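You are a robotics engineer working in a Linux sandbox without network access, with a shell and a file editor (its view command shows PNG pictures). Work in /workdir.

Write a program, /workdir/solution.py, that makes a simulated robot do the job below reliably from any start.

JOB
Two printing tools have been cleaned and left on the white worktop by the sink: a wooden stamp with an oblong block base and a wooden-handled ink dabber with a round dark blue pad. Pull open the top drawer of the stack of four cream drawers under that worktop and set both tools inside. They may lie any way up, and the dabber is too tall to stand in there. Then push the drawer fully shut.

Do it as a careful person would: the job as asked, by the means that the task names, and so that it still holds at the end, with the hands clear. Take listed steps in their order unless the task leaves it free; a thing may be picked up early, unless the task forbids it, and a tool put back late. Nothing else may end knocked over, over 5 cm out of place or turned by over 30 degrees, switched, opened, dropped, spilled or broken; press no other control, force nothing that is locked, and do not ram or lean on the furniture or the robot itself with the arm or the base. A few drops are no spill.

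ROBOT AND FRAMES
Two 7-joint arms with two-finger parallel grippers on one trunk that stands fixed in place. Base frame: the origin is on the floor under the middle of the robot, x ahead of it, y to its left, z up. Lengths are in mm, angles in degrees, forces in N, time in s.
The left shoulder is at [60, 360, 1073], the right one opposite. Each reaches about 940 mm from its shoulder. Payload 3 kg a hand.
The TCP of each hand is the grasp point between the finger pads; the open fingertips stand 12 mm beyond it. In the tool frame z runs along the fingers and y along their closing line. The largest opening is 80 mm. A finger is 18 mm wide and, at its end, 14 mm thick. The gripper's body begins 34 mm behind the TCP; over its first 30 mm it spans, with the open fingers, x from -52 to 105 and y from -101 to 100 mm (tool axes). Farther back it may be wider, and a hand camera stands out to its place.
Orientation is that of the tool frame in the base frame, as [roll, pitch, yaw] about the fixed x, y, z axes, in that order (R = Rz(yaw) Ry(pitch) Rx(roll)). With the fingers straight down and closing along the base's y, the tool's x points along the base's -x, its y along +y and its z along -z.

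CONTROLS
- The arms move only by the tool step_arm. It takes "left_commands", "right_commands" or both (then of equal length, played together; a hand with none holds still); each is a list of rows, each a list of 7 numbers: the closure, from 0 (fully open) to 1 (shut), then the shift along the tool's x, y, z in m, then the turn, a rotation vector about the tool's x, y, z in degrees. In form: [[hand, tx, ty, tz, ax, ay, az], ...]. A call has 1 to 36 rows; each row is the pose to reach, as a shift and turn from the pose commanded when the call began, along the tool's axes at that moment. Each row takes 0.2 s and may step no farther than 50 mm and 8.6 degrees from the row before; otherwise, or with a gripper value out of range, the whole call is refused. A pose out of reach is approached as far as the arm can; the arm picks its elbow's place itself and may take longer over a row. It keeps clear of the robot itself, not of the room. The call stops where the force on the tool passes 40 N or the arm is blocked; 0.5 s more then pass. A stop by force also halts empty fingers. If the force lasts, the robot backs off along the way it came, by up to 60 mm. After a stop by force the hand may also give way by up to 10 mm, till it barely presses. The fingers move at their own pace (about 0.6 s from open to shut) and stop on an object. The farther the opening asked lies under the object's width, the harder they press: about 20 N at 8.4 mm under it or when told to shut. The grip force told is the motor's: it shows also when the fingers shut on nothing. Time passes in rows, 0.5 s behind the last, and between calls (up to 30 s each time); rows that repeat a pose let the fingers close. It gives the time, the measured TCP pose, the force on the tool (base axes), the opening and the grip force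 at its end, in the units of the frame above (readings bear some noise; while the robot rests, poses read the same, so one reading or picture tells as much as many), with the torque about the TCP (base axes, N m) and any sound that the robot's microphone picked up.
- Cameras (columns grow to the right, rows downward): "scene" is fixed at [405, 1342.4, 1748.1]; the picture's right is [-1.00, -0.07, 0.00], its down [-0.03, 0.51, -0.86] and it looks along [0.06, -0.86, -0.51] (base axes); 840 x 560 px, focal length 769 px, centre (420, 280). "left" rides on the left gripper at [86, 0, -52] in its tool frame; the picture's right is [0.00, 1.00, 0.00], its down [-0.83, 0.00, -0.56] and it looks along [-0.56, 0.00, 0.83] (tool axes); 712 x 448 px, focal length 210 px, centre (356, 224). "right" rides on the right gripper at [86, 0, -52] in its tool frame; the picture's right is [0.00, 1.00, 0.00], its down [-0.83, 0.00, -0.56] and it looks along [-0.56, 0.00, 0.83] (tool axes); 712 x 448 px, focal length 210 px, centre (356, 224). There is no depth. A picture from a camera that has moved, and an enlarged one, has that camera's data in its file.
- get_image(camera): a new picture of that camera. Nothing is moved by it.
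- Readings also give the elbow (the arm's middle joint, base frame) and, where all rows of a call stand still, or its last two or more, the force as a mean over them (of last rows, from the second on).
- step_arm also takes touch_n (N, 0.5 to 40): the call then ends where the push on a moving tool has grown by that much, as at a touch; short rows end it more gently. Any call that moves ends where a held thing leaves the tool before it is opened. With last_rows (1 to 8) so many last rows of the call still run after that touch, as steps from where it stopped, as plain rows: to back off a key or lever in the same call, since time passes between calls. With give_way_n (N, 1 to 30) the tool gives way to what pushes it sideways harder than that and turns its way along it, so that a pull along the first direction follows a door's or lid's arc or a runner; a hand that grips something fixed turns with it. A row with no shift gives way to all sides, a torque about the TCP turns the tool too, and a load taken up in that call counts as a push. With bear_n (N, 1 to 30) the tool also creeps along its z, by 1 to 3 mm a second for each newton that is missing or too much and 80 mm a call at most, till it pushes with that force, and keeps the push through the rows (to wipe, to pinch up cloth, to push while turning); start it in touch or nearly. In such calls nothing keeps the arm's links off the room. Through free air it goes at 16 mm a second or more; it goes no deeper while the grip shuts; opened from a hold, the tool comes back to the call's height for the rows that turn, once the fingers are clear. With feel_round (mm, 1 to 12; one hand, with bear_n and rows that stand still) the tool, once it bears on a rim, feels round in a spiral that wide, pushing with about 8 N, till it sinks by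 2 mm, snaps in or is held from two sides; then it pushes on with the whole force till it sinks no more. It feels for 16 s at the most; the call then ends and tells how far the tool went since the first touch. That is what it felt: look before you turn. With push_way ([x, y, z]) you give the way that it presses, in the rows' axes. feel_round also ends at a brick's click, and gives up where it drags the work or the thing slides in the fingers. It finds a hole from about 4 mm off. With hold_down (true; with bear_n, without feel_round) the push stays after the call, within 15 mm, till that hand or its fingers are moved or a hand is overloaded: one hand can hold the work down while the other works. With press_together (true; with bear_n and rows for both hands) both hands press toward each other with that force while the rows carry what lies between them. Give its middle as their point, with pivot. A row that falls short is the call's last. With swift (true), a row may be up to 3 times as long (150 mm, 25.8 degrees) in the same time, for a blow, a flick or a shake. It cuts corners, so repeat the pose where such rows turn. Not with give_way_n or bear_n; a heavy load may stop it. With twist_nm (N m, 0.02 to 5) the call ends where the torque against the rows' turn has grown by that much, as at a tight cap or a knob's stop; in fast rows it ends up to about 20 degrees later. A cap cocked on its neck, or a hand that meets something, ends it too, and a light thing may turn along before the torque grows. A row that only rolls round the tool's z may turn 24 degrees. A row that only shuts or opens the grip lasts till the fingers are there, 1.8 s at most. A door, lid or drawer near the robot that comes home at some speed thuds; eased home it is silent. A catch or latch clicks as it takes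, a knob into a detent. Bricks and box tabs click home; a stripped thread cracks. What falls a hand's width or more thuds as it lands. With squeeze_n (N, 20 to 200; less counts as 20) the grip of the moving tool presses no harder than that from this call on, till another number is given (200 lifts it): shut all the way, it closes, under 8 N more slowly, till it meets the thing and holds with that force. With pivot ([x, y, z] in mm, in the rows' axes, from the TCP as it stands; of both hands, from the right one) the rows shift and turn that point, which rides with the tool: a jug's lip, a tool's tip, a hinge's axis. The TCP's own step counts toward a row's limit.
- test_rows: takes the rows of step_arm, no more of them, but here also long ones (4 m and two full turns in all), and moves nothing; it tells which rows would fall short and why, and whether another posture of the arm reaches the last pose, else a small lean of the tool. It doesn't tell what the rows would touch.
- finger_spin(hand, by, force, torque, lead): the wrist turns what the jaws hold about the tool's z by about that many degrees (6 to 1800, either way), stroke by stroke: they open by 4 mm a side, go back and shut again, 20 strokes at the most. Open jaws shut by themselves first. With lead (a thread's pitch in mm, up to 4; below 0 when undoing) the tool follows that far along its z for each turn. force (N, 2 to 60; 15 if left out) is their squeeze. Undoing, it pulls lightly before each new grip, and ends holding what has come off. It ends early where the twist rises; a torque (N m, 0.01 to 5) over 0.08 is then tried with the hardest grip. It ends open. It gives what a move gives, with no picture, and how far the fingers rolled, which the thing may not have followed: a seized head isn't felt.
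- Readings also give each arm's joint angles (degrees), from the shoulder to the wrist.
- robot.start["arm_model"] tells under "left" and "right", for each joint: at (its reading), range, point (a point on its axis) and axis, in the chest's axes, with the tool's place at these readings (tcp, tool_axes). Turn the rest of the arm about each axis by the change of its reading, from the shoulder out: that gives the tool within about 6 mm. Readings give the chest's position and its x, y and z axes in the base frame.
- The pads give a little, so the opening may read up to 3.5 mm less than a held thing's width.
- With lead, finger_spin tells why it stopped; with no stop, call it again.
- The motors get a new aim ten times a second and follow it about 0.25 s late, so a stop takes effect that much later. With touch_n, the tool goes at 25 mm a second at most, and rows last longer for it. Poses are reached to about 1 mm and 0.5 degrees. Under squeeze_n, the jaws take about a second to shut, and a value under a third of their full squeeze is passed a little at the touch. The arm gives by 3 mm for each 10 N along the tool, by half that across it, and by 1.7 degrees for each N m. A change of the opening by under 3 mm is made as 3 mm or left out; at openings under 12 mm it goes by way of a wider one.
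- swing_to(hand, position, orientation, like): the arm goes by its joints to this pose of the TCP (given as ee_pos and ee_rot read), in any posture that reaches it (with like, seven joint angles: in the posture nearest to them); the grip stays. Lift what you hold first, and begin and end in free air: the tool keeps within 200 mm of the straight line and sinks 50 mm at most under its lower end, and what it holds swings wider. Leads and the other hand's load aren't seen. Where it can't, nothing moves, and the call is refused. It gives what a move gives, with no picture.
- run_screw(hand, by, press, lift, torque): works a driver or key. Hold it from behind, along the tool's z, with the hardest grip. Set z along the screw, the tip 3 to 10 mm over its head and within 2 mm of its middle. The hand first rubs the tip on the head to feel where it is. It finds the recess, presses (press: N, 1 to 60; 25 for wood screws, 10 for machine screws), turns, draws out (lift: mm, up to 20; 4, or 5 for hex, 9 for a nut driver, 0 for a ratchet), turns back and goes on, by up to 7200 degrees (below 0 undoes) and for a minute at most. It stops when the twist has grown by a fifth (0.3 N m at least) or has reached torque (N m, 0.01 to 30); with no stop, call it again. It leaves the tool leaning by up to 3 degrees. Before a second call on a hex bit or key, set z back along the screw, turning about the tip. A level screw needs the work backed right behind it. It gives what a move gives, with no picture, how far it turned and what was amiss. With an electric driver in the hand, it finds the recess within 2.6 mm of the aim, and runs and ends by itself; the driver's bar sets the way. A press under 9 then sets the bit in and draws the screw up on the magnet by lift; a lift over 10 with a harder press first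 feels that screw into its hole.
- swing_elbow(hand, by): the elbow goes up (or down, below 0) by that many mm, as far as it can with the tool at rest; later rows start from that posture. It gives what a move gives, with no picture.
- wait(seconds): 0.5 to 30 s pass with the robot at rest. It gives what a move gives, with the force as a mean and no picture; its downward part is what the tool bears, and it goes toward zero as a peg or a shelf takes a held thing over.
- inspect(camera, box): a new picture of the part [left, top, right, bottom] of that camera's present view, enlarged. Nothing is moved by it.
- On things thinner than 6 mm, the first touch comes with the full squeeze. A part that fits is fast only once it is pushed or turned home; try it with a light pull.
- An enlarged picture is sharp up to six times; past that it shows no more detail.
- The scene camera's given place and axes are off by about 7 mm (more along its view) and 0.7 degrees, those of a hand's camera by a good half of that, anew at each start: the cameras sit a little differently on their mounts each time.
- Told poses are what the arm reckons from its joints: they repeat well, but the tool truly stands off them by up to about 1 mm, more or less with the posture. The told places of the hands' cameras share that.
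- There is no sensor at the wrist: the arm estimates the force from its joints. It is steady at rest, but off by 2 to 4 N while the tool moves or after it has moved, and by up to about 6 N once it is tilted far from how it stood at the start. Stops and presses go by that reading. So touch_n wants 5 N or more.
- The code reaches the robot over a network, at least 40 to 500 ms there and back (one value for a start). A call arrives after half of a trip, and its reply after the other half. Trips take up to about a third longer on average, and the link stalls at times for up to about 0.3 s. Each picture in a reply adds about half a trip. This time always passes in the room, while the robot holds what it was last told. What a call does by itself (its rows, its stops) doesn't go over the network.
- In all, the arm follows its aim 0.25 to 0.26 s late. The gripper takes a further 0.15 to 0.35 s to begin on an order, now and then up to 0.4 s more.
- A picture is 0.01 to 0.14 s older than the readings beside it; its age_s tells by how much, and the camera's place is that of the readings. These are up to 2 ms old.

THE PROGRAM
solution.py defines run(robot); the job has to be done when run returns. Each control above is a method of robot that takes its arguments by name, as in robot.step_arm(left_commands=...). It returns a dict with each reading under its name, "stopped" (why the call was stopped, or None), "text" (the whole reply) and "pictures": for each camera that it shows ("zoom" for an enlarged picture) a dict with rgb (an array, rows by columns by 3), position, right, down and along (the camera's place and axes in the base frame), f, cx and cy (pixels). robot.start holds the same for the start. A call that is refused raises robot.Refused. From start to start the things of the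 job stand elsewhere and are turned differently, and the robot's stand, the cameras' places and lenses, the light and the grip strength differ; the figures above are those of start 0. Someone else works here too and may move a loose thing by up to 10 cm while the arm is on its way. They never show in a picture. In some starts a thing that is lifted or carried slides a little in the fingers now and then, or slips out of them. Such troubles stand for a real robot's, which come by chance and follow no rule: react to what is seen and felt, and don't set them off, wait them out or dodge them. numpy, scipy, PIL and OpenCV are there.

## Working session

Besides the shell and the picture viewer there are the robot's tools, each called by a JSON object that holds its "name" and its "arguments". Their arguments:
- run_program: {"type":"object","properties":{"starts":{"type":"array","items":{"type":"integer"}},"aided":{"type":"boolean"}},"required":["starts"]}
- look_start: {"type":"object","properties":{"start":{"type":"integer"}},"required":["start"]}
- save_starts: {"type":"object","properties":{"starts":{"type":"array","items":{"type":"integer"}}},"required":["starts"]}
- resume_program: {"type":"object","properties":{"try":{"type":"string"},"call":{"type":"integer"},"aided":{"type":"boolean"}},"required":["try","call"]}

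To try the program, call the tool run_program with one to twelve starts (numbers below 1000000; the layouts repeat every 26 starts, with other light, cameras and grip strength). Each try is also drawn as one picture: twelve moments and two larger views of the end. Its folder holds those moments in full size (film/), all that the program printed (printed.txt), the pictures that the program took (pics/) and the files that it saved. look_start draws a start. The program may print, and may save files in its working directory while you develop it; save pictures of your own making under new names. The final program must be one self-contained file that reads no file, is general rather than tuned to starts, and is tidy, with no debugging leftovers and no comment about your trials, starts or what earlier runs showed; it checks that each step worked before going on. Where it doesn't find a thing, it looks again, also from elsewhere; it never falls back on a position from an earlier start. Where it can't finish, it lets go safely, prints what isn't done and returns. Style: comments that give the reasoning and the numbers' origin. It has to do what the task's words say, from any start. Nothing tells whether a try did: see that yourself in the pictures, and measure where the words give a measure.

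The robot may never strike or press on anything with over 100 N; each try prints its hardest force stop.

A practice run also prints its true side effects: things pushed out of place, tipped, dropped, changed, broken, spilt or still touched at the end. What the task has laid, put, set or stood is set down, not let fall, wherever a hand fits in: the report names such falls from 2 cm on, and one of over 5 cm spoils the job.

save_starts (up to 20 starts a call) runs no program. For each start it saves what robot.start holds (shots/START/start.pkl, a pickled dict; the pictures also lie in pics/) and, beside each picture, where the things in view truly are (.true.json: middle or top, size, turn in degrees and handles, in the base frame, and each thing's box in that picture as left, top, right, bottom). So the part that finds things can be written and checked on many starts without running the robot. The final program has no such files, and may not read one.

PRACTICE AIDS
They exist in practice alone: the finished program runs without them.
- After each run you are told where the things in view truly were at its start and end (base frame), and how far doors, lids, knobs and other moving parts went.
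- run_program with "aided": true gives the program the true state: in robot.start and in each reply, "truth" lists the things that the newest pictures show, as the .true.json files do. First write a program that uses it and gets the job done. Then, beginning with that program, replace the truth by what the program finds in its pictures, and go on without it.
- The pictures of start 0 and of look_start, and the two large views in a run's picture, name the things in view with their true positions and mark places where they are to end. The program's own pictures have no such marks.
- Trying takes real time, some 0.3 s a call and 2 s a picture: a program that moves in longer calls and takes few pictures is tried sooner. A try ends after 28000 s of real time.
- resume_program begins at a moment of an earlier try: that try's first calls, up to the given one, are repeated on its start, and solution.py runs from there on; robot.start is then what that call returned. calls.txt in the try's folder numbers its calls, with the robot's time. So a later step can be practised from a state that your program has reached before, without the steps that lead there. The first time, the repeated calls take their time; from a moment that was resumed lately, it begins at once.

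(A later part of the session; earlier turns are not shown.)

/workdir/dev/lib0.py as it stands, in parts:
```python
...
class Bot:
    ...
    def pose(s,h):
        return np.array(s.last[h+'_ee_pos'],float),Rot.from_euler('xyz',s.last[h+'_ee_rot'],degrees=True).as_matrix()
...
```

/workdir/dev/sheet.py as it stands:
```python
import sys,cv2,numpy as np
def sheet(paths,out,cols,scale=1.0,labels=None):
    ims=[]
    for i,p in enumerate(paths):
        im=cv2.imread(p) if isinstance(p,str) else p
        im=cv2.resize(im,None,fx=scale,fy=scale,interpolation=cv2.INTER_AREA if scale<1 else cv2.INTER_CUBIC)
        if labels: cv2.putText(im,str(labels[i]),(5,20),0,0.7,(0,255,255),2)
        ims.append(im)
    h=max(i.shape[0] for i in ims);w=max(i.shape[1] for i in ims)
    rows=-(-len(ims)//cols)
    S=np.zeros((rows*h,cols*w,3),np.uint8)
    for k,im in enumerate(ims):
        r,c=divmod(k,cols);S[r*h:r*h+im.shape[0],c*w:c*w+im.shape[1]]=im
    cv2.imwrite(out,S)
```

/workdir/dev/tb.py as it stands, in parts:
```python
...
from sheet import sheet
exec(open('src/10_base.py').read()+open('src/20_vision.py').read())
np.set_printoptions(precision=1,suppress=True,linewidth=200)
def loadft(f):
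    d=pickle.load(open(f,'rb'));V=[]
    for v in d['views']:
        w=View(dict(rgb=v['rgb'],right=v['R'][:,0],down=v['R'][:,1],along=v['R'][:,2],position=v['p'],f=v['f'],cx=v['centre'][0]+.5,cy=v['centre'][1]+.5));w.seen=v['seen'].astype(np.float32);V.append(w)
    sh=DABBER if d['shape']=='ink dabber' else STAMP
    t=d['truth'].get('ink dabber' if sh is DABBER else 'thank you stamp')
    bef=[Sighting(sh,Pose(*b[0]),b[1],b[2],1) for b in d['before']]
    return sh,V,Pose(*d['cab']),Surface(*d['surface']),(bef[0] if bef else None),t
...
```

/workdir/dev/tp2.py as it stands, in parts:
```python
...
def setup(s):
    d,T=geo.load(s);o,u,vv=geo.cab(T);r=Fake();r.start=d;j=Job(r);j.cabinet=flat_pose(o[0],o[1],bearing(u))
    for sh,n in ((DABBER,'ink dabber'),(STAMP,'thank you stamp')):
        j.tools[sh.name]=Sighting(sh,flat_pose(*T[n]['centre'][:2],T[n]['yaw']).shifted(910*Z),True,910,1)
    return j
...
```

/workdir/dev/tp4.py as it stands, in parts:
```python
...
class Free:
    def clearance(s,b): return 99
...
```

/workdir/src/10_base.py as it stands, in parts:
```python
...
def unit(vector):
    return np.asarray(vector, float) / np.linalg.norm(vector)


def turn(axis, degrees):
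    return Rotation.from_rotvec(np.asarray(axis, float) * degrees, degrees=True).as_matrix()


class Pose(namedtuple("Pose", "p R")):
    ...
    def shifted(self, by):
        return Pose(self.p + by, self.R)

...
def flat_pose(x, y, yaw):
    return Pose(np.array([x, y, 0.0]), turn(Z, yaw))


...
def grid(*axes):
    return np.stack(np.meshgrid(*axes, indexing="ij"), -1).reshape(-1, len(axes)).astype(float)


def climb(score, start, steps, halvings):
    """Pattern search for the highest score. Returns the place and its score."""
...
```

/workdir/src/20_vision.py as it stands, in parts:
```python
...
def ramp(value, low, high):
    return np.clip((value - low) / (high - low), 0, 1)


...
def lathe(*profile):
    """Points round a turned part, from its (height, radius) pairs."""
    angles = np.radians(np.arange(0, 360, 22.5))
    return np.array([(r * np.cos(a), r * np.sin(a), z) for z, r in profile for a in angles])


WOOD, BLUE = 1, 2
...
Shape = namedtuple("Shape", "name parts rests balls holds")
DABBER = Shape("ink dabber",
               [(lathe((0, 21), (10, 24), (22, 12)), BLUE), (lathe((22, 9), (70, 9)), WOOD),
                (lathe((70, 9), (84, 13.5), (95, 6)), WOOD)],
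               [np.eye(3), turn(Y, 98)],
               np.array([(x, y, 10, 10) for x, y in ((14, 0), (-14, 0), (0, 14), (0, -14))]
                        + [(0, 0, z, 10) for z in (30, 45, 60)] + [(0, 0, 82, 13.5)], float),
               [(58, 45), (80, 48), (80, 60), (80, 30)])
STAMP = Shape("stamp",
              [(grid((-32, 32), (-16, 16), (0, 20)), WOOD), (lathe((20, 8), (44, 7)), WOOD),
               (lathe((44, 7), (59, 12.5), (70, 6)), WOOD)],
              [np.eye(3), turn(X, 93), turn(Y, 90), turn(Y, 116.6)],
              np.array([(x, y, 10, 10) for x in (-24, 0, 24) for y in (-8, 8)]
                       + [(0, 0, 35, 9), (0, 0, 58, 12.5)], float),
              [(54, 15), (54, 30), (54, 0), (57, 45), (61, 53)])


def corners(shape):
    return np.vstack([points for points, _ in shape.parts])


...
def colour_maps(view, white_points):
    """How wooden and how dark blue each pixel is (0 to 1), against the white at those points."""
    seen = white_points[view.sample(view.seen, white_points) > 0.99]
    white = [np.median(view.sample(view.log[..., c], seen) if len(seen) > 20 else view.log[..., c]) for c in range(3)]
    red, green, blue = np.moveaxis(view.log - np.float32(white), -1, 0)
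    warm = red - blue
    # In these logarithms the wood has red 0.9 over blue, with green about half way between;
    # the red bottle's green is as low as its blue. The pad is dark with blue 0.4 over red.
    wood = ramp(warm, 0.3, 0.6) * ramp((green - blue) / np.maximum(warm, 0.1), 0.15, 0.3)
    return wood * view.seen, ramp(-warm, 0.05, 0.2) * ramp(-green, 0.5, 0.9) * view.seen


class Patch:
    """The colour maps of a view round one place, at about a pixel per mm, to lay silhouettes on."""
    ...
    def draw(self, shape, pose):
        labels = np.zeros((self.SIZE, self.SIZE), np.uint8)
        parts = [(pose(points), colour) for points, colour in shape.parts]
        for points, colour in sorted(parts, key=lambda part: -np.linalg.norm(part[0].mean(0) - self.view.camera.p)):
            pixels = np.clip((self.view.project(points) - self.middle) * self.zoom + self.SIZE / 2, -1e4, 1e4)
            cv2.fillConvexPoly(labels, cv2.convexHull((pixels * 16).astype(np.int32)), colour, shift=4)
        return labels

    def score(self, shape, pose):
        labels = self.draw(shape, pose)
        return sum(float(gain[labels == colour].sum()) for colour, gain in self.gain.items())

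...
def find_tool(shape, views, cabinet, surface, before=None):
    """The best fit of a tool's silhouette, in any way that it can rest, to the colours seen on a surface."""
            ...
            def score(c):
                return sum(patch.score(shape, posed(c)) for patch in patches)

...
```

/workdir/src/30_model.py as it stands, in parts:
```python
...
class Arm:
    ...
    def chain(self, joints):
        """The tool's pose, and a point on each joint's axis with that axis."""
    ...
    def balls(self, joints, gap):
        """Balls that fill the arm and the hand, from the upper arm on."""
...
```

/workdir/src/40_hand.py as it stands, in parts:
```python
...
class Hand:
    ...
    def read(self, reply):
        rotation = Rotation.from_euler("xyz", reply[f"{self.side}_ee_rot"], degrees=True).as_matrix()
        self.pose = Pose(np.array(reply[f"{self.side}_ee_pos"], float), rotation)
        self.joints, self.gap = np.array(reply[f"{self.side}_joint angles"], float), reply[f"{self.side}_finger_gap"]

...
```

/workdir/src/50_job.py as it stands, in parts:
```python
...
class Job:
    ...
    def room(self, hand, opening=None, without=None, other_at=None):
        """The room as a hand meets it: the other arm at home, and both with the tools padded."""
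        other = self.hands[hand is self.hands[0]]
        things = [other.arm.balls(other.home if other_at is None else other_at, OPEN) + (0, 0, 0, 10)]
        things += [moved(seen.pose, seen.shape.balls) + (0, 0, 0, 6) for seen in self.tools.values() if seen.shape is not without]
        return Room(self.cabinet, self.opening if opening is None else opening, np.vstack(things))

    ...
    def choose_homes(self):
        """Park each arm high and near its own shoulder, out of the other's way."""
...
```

View /tmp/o.png

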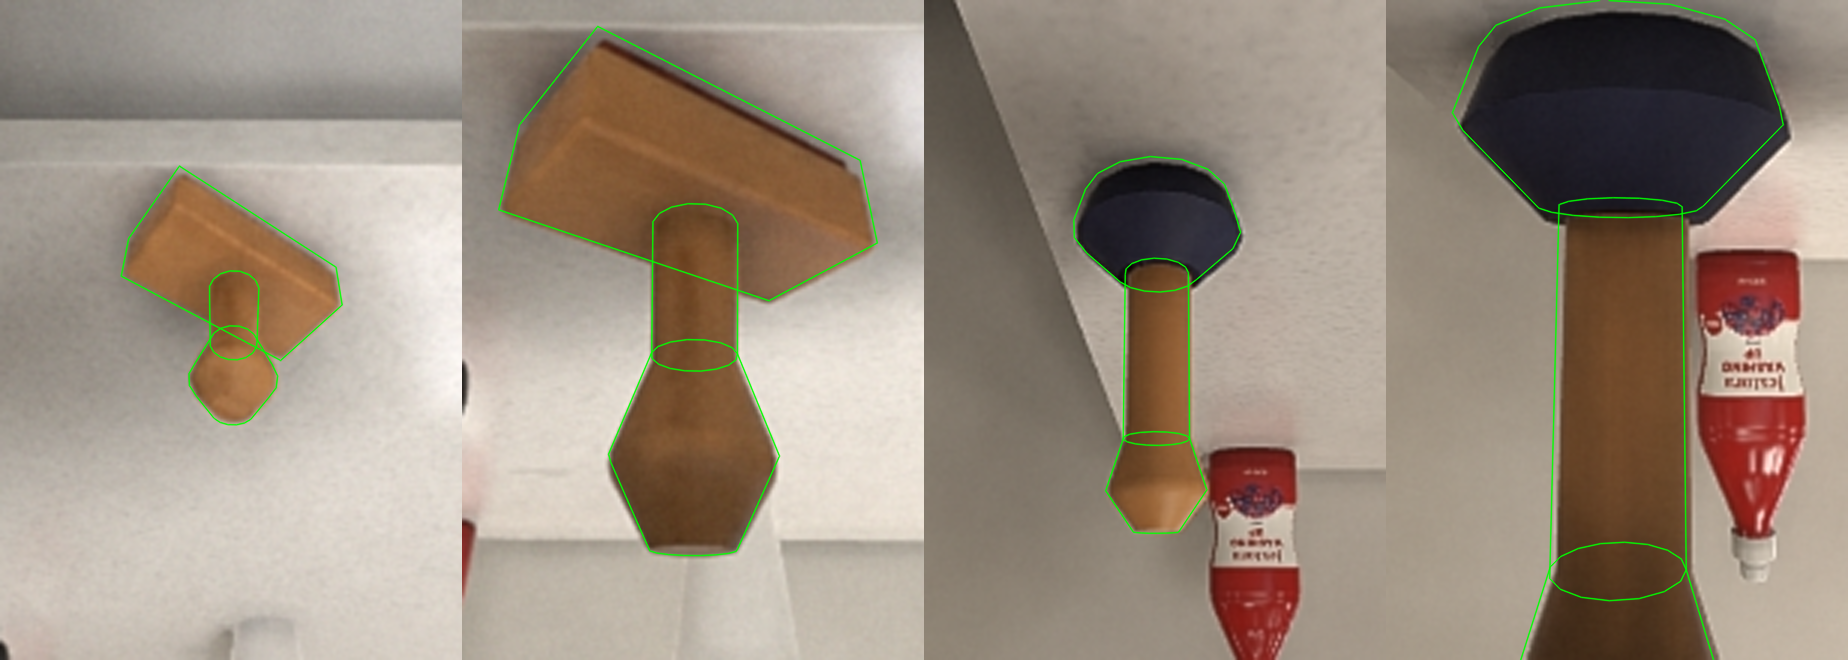

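```bash
cd /workdir && cat > dev/tb2.py <<'EOF'
exec(open('dev/tb.py').read().split("if __name__")[0])
D={'ink dabber':[], 'stamp':[]}
for f in sorted(glob.glob('runs/010_start*/ft*.pkl')+glob.glob('runs/009_start*/ft*.pkl')):
    sh,V,C,S,b,t=loadft(f)
    if not t or t['tilt']>1 or S.z!=910: continue
    tp=flat_pose(*t['centre'][:2],t['yaw']).shifted(S.z*Z);v=V[0]
    dist=np.linalg.norm(v.camera.p-tp(40*Z))
    if dist>230: continue
    whites = C(grid(np.linspace(*S.x, 16), np.linspace(*S.y, 16), [S.z]))
    m=colour_maps(v,whites);D[sh.name].append((f,Patch(v,m,tp(45*Z)),tp,dist))
def dab(p):
    r0,z1,r1,z2,r2,rh,z3,z4,r4,r5=p
    return DABBER._replace(parts=[(lathe((0,r0),(z1,r1),(z2,r2)),BLUE),(lathe((z2,rh),(z3,rh)),WOOD),(lathe((z3,rh),(z4,r4),(95,r5)),WOOD)])
def sta(p):
    a,b,z0,z1,r1,z2,r2,z3,r3,r4=p
    return STAMP._replace(parts=[(grid((-a,a),(-b,b),(z0,z1)),WOOD),(lathe((z1,r1),(z2,r2)),WOOD),(lathe((z2,r2),(z3,r3),(70,r4)),WOOD)])
for name,mk,p0 in (('ink dabber',dab,[21,10,24,22,12,9,70,84,13.5,6]),('stamp',sta,[32,16,0,20,8,44,7,59,12.5,6])):
    L=D[name];print(name,len(L))
    p,s=climb(lambda p:sum(pa.score(mk(p),tp) for _,pa,tp,_ in L),p0,[1]*10,2);print(p,s)
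    ims=[]
    for f,pa,tp,dist in L:
        c,_=climb(lambda c:pa.score(mk(p),tp.shifted((c[0],c[1],0))),(0,0),(4,4),4)
        c0,_=climb(lambda c:pa.score(mk(p0),tp.shifted((c[0],c[1],0))),(0,0),(4,4),4)
        print(f,round(dist),c0,c)
        ims.append((np.dstack([pa.blue,pa.seen*.2+(pa.draw(mk(p),tp)>0)*.3,pa.wood])*255).astype(np.uint8)[50:210,70:190])
    sheet(ims,f'/tmp/o_{name[:3]}.png',8,1.5)
EOF
python dev/tb2.py
```

```text
ink dabber 10
[16.2 10.2 22.5 23.   9.   8.  72.  84.8 12.8  3. ] 16880.51978302002
runs/010_start0/ft06.pkl 183 [4.8 0.2] [-1.5  0.5]
runs/010_start0/ft07.pkl 99 [16.5  0. ] [4.2 0.2]
runs/010_start2/ft06.pkl 179 [4.5 0.5] [-0.8  0.2]
runs/010_start2/ft07.pkl 91 [ 6.2 -0.2] [ 0.  -0.2]
runs/010_start3/ft06.pkl 174 [ 5.2 -0.5] [ 0.  -1.2]
runs/010_start3/ft07.pkl 88 [ 7.  -0.5] [ 0.2 -0.8]
runs/010_start4/ft08.pkl 179 [4.8 1.5] [0.  0.5]
runs/010_start4/ft09.pkl 91 [7.8 0.8] [0.2 1. ]
runs/010_start5/ft06.pkl 183 [4.  1.5] [-1.   0.8]
runs/010_start5/ft07.pkl 97 [8. 1.] [0.5 1. ]
stamp 12
[30.  13.8  1.8 20.5  8.  45.   6.  59.2 11.5  3.8] 21469.440673828125
runs/009_start0/ft03.pkl 188 [3.2 1.2] [0.  0.8]
runs/009_start0/ft04.pkl 109 [3.8 0.5] [0.  0.2]
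runs/010_start0/ft03.pkl 188 [3.8 0.8] [0.  0.5]
runs/010_start0/ft04.pkl 108 [5. 0.] [0. 0.]
runs/010_start2/ft03.pkl 181 [3. 0.] [0.5 0.2]
runs/010_start2/ft04.pkl 102 [5.5 0. ] [0.5 0. ]
runs/010_start3/ft03.pkl 178 [ 4.2 -0.5] [ 1.5 -1. ]
runs/010_start3/ft04.pkl 99 [ 4.  -0.2] [ 0.  -0.5]
runs/010_start4/ft03.pkl 189 [3.  0.5] [0.  0.2]
runs/010_start4/ft04.pkl 110 [4.5 0. ] [-0.5  0.2]
runs/010_start5/ft03.pkl 175 [2. 0.] [-1.   0.5]
runs/010_start5/ft04.pkl 96 [5.8 0. ] [-0.8 -0.5]
```

View /tmp/o_ink.png

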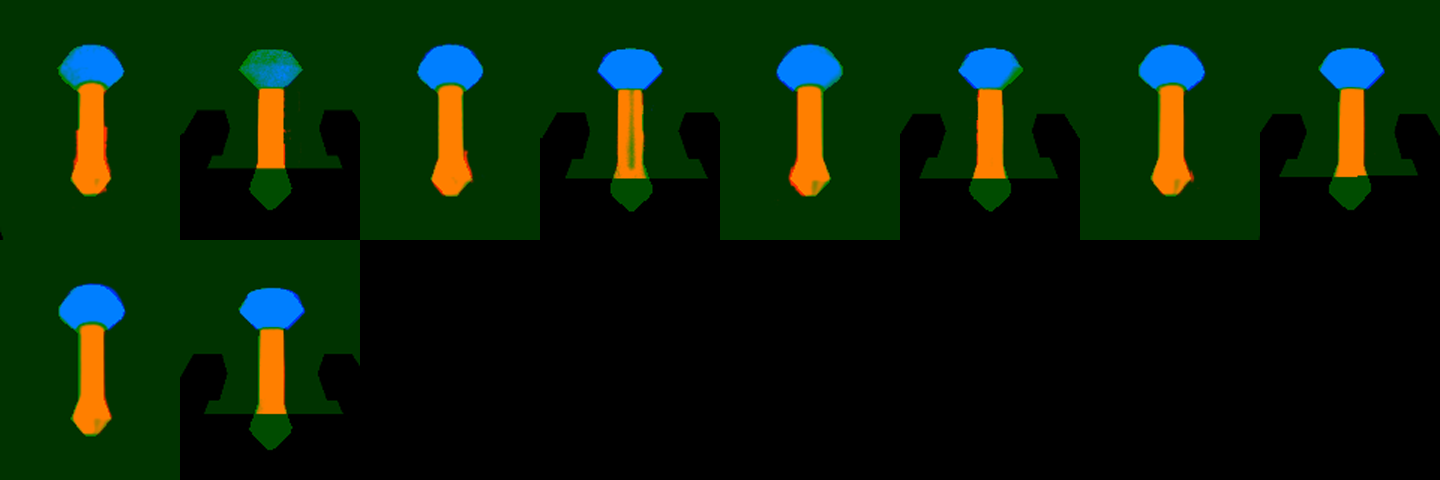

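```bash
cd /workdir && cat > /tmp/a.py <<'EOF'
exec(open('dev/tp2.py').read().split("if __name__")[0])
j=setup(1);j.choose_homes();h=j.hands[1]
for a,b in (([9,-49,-9,129,-7,99,2],[42.3,-2.8,13.2,129.5,-80.9,45.8,23.7]),([9,-49,-9,129,-7,99,2],[4,-4,50,129,-79,43,23]),([11,-48,-4,129,-3,99,8],[-28,45,110,134,-93,91,24])):
    P=np.array([h.arm.chain(q)[0].p for q in np.linspace(a,b,11)]);d=unit(P[-1]-P[0]);off=np.linalg.norm(np.cross(P-P[0],d),axis=1)
    print(P[:,2],off.max(),[round(j.room(h).clearance(h.arm.balls(q,40))) for q in np.linspace(a,b,11)])
print(h.arm.low,h.arm.high)
EOF
python /tmp/a.py; sed -n 1,200p runs/010_start0/printed.txt | cut -c1-200 | sed -n 36,62p
```

```text
[1281. 1271. 1262. 1254. 1245. 1233. 1217. 1195. 1168. 1134. 1095.] 134.37216611243198 [84, 49, 28, 53, 100, 129, 135, 140, 144, 146, 147]
[1281. 1276. 1272. 1266. 1257. 1243. 1222. 1195. 1164. 1131. 1098.] 131.8230967181041 [84, 55, 40, 69, 118, 128, 134, 139, 143, 146, 147]
[1280. 1237. 1193. 1146. 1099. 1052. 1014.  990.  992. 1025. 1093.] 188.82887303423345 [86, 90, 111, 136, 144, 148, 146, 139, 128, 112, 95]
[-164.  -99. -164.    6. -164.  -33. -209.] [164.  99. 164. 174. 164. 179. 119.]
> plan_setting 0.9s ('[198.6 -17.8 997.6] head 0 tilt 15', '[-60.  -85.  838.6] head 0 tilt 15', '[-60.  -85.  818.6] head 0 tilt 15')
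  #27 92.3 step_arm l c[199.3 -16.1 995.8] F[-0.5, -1.1, -1.4] gap 22.0 q[10, 30, 13, 91, -16, 45, 31] 
  #28 98.3 step_arm l c[-59.8 -84.  837.2] F[-1.1, -0.5, 0.6] gap 21.2 q[24, 20, 10, 134, -42, 17, 73] 
  #29 100.0 step_arm l c[-59.1 -84.  819. ] F[-0.2, 1.5, 3.2] gap 21.1 q[25, 22, 7, 133, -46, 15, 76] {'touch_n': 8}
  #30 102.0 step_arm l c[-59.7 -83.9 817.6] F[-0.2, 0.2, -0.4] gap 50.0 q[26, 23, 7, 133, -46, 15, 76] 
  #31 103.8 step_arm l c[-59.4 -84.2 867.2] F[0.1, -0.2, -1.1] gap 50.0 q[21, 15, 13, 136, -37, 19, 68] 
  #32 106.4 step_arm l c[ -59.1  -84.1 1118.8] F[-0.3, -0.2, 0.0] gap 50.0 q[19, -10, 18, 126, -7, 52, 42] 
  #33 108.2 step_arm l c[ -59.   -84.2 1118.6] F[-0.2, -0.3, -0.1] gap 79.9 q[19, -10, 18, 126, -7, 52, 42] 
  #34 110.0 step_arm l c[ -89.6    0.3 1118.8] F[-0.7, -1.5, -0.8] gap 79.9 q[17, -11, 10, 122, 6, 78, 25] 
  #35 get_image left
> find5 stamp z768: c[-62.5 -81.4 803. ] up True m 0.75 err [1.1 1.2 1. ] tilt 0
> plan_grasp 1.5s (np.float64(15.8), 'left', '[ 324.4 -164.7  968. ] head 0 tilt 45')
  #36 115.7 step_arm l c[ 254.9 -163.2 1036.4] F[0.7, 1.5, 1.5] gap 79.9 q[28, 42, 1, 74, -45, 30, 62] 
  #37 get_image left
> find6 ink dabber z910: c[ 327.3 -165.1  957.5] up True m 0.80 err [4.7 0.6 0.5] tilt 0
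  #38 119.1 step_arm l c[ 328.3 -162.6  965.7] F[-0.4, 0.4, 1.1] gap 79.9 q[26, 67, 3, 40, -39, 35, 51] 
  #39 get_image left
> find7 ink dabber z910: c[ 341.1 -165.   957.5] up True m 0.68 err [17.5  0.6 -0.5] tilt 1
  #40 121.4 step_arm l c[ 337.3 -161.6  965.9] F[0.5, 0.2, 1.8] gap 79.9 q[31, 76, -12, 26, -16, 39, 42]  left hand out of reach, approached as far as the arm can: row 3 (row 3: the arm is stretched; 
  #41 123.3 step_arm l c[ 335.9 -161.9 1015.2] F[0.2, 0.6, -2.0] gap 79.9 q[31, 74, -11, 22, -15, 44, 39] 
  #42 124.4 step_arm l c[ 334.7 -161.7 1026.9] F[1.1, -0.1, 0.4] gap 79.9 q[31, 73, -11, 24, -15, 45, 39]  left hand out of reach, approached as far as the arm can: row 1 (row 1: the arm is stretched;
Trying again: the left hand stopped early: out of reach.
  #43 125.6 step_arm l c[ 333.8 -160.3 1047.2] F[1.5, 1.2, 0.2] gap 79.9 q[31, 71, -11, 23, -14, 46, 38]  left hand out of reach, approached as far as the arm can: row 1 (row 1: the arm is stretched; 
Traceback (most recent call last):
  File "solution.py", line 1076, in run
    try: _run(_SPY)
         ~~~~^^^^^^
```

```bash
cd /workdir && python - <<'EOF'
import re
p='src/20_vision.py';s=open(p).read()
old=s[s.index('DABBER = Shape('):s.index('def corners(shape)')]
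new='''DABBER = Shape("ink dabber",
               [(lathe((0, 16.5), (10, 22.5), (23, 9)), BLUE), (lathe((23, 8), (72, 8)), WOOD),
                (lathe((72, 8), (85, 13), (95, 3)), WOOD)],
               [np.eye(3), turn(Y, 98)],
               np.array([(x, y, 10, 10) for x, y in ((14, 0), (-14, 0), (0, 14), (0, -14))]
                        + [(0, 0, z, 10) for z in (30, 45, 60)] + [(0, 0, 83, 13)], float),
               [(60, 45), (80, 48), (80, 60), (80, 30)])
STAMP = Shape("stamp",
              [(np.vstack([grid((-27, 27), (-11, 11), [0]), grid((-30, 30), (-14, 14), (2, 20.5))]), WOOD),
               (lathe((20, 8), (45, 6)), WOOD), (lathe((45, 6), (59, 11.5), (70, 4)), WOOD)],
              [np.eye(3), turn(X, 93), turn(Y, 90), turn(Y, 116.6)],
              np.array([(x, y, 10, 10) for x in (-23, 0, 23) for y in (-7, 7)]
                       + [(0, 0, 35, 9), (0, 0, 58, 12.5)], float),
              [(49, 15), (49, 30), (49, 0), (57, 45), (61, 53)])


'''
s=s.replace(old,new)
s=s.replace('''    # the red bottle's green is as low as its blue. The pad is dark with blue 0.4 over red.
''','''    # the red bottle's green is as low as its blue. The pad is dark with blue 0.4 over red, or
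    # less where it is close to black.
''').replace('ramp(-warm, 0.05, 0.2) * ramp(-green, 0.5, 0.9)','ramp(-warm - green / 10, 0.15, 0.3) * ramp(-green, 0.5, 0.9)')
open(p,'w').write(s)
EOF
cat > dev/tb3.py <<'EOF'
exec(open('dev/tb.py').read().split("if __name__")[0])
for f in sys.argv[1:]:
    sh,V,C,S,b,t=loadft(f)
    r=find_tool(sh,V,C,S,b)
    mid=r and r.pose(corners(sh)[:,2].max()/2*Z)
    print(f[5:],sh.name,S.z,'close' if b else 'far',r and (r.upright,round(float(r.match),2),mid-t['centre']),t['tilt'],flush=True)
EOF
(python dev/tb3.py runs/010_start{0,2,3}/ft*.pkl > /tmp/a.txt &  python dev/tv.py 0 3 7 9 12 15 19 22 25 27 31 36 | cut -c1-170; wait); cat /tmp/a.txt
```

```text
0 cab [-1.4 -0.8] -0.10 sc [42, 34, 29] | ink dabber [ 1.4 -1.2] up True m 0.74 | stamp [ 0.9 -0.2] up True m 0.86 yaw -1 t 0.2 3.2 1.2
3 cab [ 0.1 -1.4] 0.00 sc [42, 39, 32] | ink dabber [-0.3 -1.6] up True m 0.83 | stamp [ 0.1 -1.3] up True m 0.82 yaw 0 t 0.2 3.4 1.8
7 cab [ 1.2 -5.8] 0.40 sc [59, 45, 34] | ink dabber [2.5 0.4] up True m 0.78 | stamp [ 1.9 -0.6] up True m 0.87 yaw -0 t 0.2 3.1 2.0
9 cab [1. 0.] 0.05 sc [57, 42, 35] | ink dabber [2.4 0.9] up True m 0.76 | stamp [2.1 2.2] up True m 0.83 yaw 1 t 0.2 3.3 1.2
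12 cab [-2.3 -3.3] -0.05 sc [44, 38, 38] | ink dabber [-4.3 -1.1] up True m 0.82 | stamp [-3.4 -1.6] up True m 0.87 yaw 1 t 0.2 2.9 1.7
15 cab [-1.5 -1.5] 0.05 sc [69, 13, 25] | ink dabber [-0.   3.3] up True m 0.67 | stamp [0.2 2.9] up True m 0.77 yaw 3 t 0.2 3.3 1.6
19 cab [ 0.5 -1.3] 0.60 sc [35, 42, 30] | ink dabber [-1.1  3.7] up True m 0.75 | stamp [-2.8  2.7] up True m 0.85 yaw 0 t 0.1 3.0 1.1
22 cab [-0.3 -3.9] 0.25 sc [47, 31, 26] | ink dabber [ 0.2 -0.3] up True m 0.77 | stamp [ 0.2 -1.5] up True m 0.69 yaw 1 t 0.1 3.1 2.4
25 cab [ 2.2 -3.1] 0.45 sc [33, 14, 15] | ink dabber [ 2.  -0.2] up True m 0.79 | stamp [2.4 1.3] up True m 0.83 yaw 0 t 0.1 3.1 1.2
27 cab [ 1.1 -2.7] 0.20 sc [40, 42, 21] | ink dabber [-0.1 -0.9] up True m 0.82 | stamp [2.3 1.5] up True m 0.85 yaw 1 t 0.1 3.1 2.4
31 cab [ 1.  -2.8] 0.00 sc [34, 37, 23] | ink dabber [-0.2  0.7] up True m 0.79 | stamp [1.1 0.4] up True m 0.84 yaw 1 t 0.1 3.0 2.8
36 cab [ 2.1 -4.1] 0.20 sc [32, 38, 16] | ink dabber [ 0.9 -0.3] up True m 0.80 | stamp [ 0.9 -0.7] up True m 0.86 yaw -1 t 0.2 3.3 1.9
[0.31, -2.55, 0.17] [1.37, 1.56, 0.21]
010_start0/ft01.pkl ink dabber 910 far (np.True_, 0.74, array([-1.8,  2.3,  0.5])) 0
010_start0/ft02.pkl stamp 910 far (np.True_, 0.86, array([0.1, 1.3, 0. ])) 0
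010_start0/ft03.pkl stamp 910 close (np.True_, 0.91, array([0.1, 0.2, 0. ])) 0
010_start0/ft04.pkl stamp 910 close (np.True_, 0.9, array([0.1, 0.2, 0. ])) 0
010_start0/ft05.pkl stamp 768 far (np.True_, 0.83, array([0. , 1.6, 1. ])) 0
010_start0/ft06.pkl ink dabber 910 close (np.True_, 0.87, array([-1.1,  0.5,  0.5])) 0
010_start0/ft07.pkl ink dabber 910 close (np.True_, 0.85, array([-0.4,  0.2, -0.5])) 1
010_start2/ft01.pkl ink dabber 910 far (np.True_, 0.81, array([-2.6, -0.5,  0.5])) 0
010_start2/ft02.pkl stamp 910 far (np.True_, 0.87, array([-0.3,  0.1,  0. ])) 0
010_start2/ft03.pkl stamp 910 close (np.True_, 0.9, array([0.4, 0.1, 0. ])) 0
010_start2/ft04.pkl stamp 910 close (np.True_, 0.87, array([0.8, 0.1, 0. ])) 0
010_start2/ft05.pkl stamp 768 far (np.True_, 0.85, array([-0.4,  0.2,  1. ])) 0
010_start2/ft06.pkl ink dabber 910 close (np.True_, 0.88, array([-0.8,  0. ,  0.5])) 0
010_start2/ft07.pkl ink dabber 910 close (np.True_, 0.83, array([-0.4, -0.3,  0.5])) 0
010_start2/ft08.pkl ink dabber 768 far (np.False_, 0.76, array([0.6, 0.7, 0.1])) 98
010_start3/ft01.pkl ink dabber 910 far (np.True_, 0.84, array([ 0.7, -1. ,  0.5])) 0
010_start3/ft02.pkl stamp 910 far (np.True_, 0.87, array([ 2.6, -1.3,  0. ])) 0
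010_start3/ft03.pkl stamp 910 close (np.True_, 0.9, array([ 1.6, -0.9,  0. ])) 0
010_start3/ft04.pkl stamp 910 close (np.True_, 0.88, array([ 0.1, -0.2,  0. ])) 0
010_start3/ft05.pkl stamp 768 far (np.True_, 0.87, array([ 2.7, -1.4,  1. ])) 0
010_start3/ft06.pkl ink dabber 910 close (np.True_, 0.88, array([ 0.1, -1. ,  0.5])) 0
010_start3/ft07.pkl ink dabber 910 close (np.True_, 0.88, array([-0.8, -0.5, -0.5])) 0
010_start3/ft08.pkl ink dabber 768 far (np.False_, 0.77, array([ 2.4, -2.2,  0.1])) 98
```

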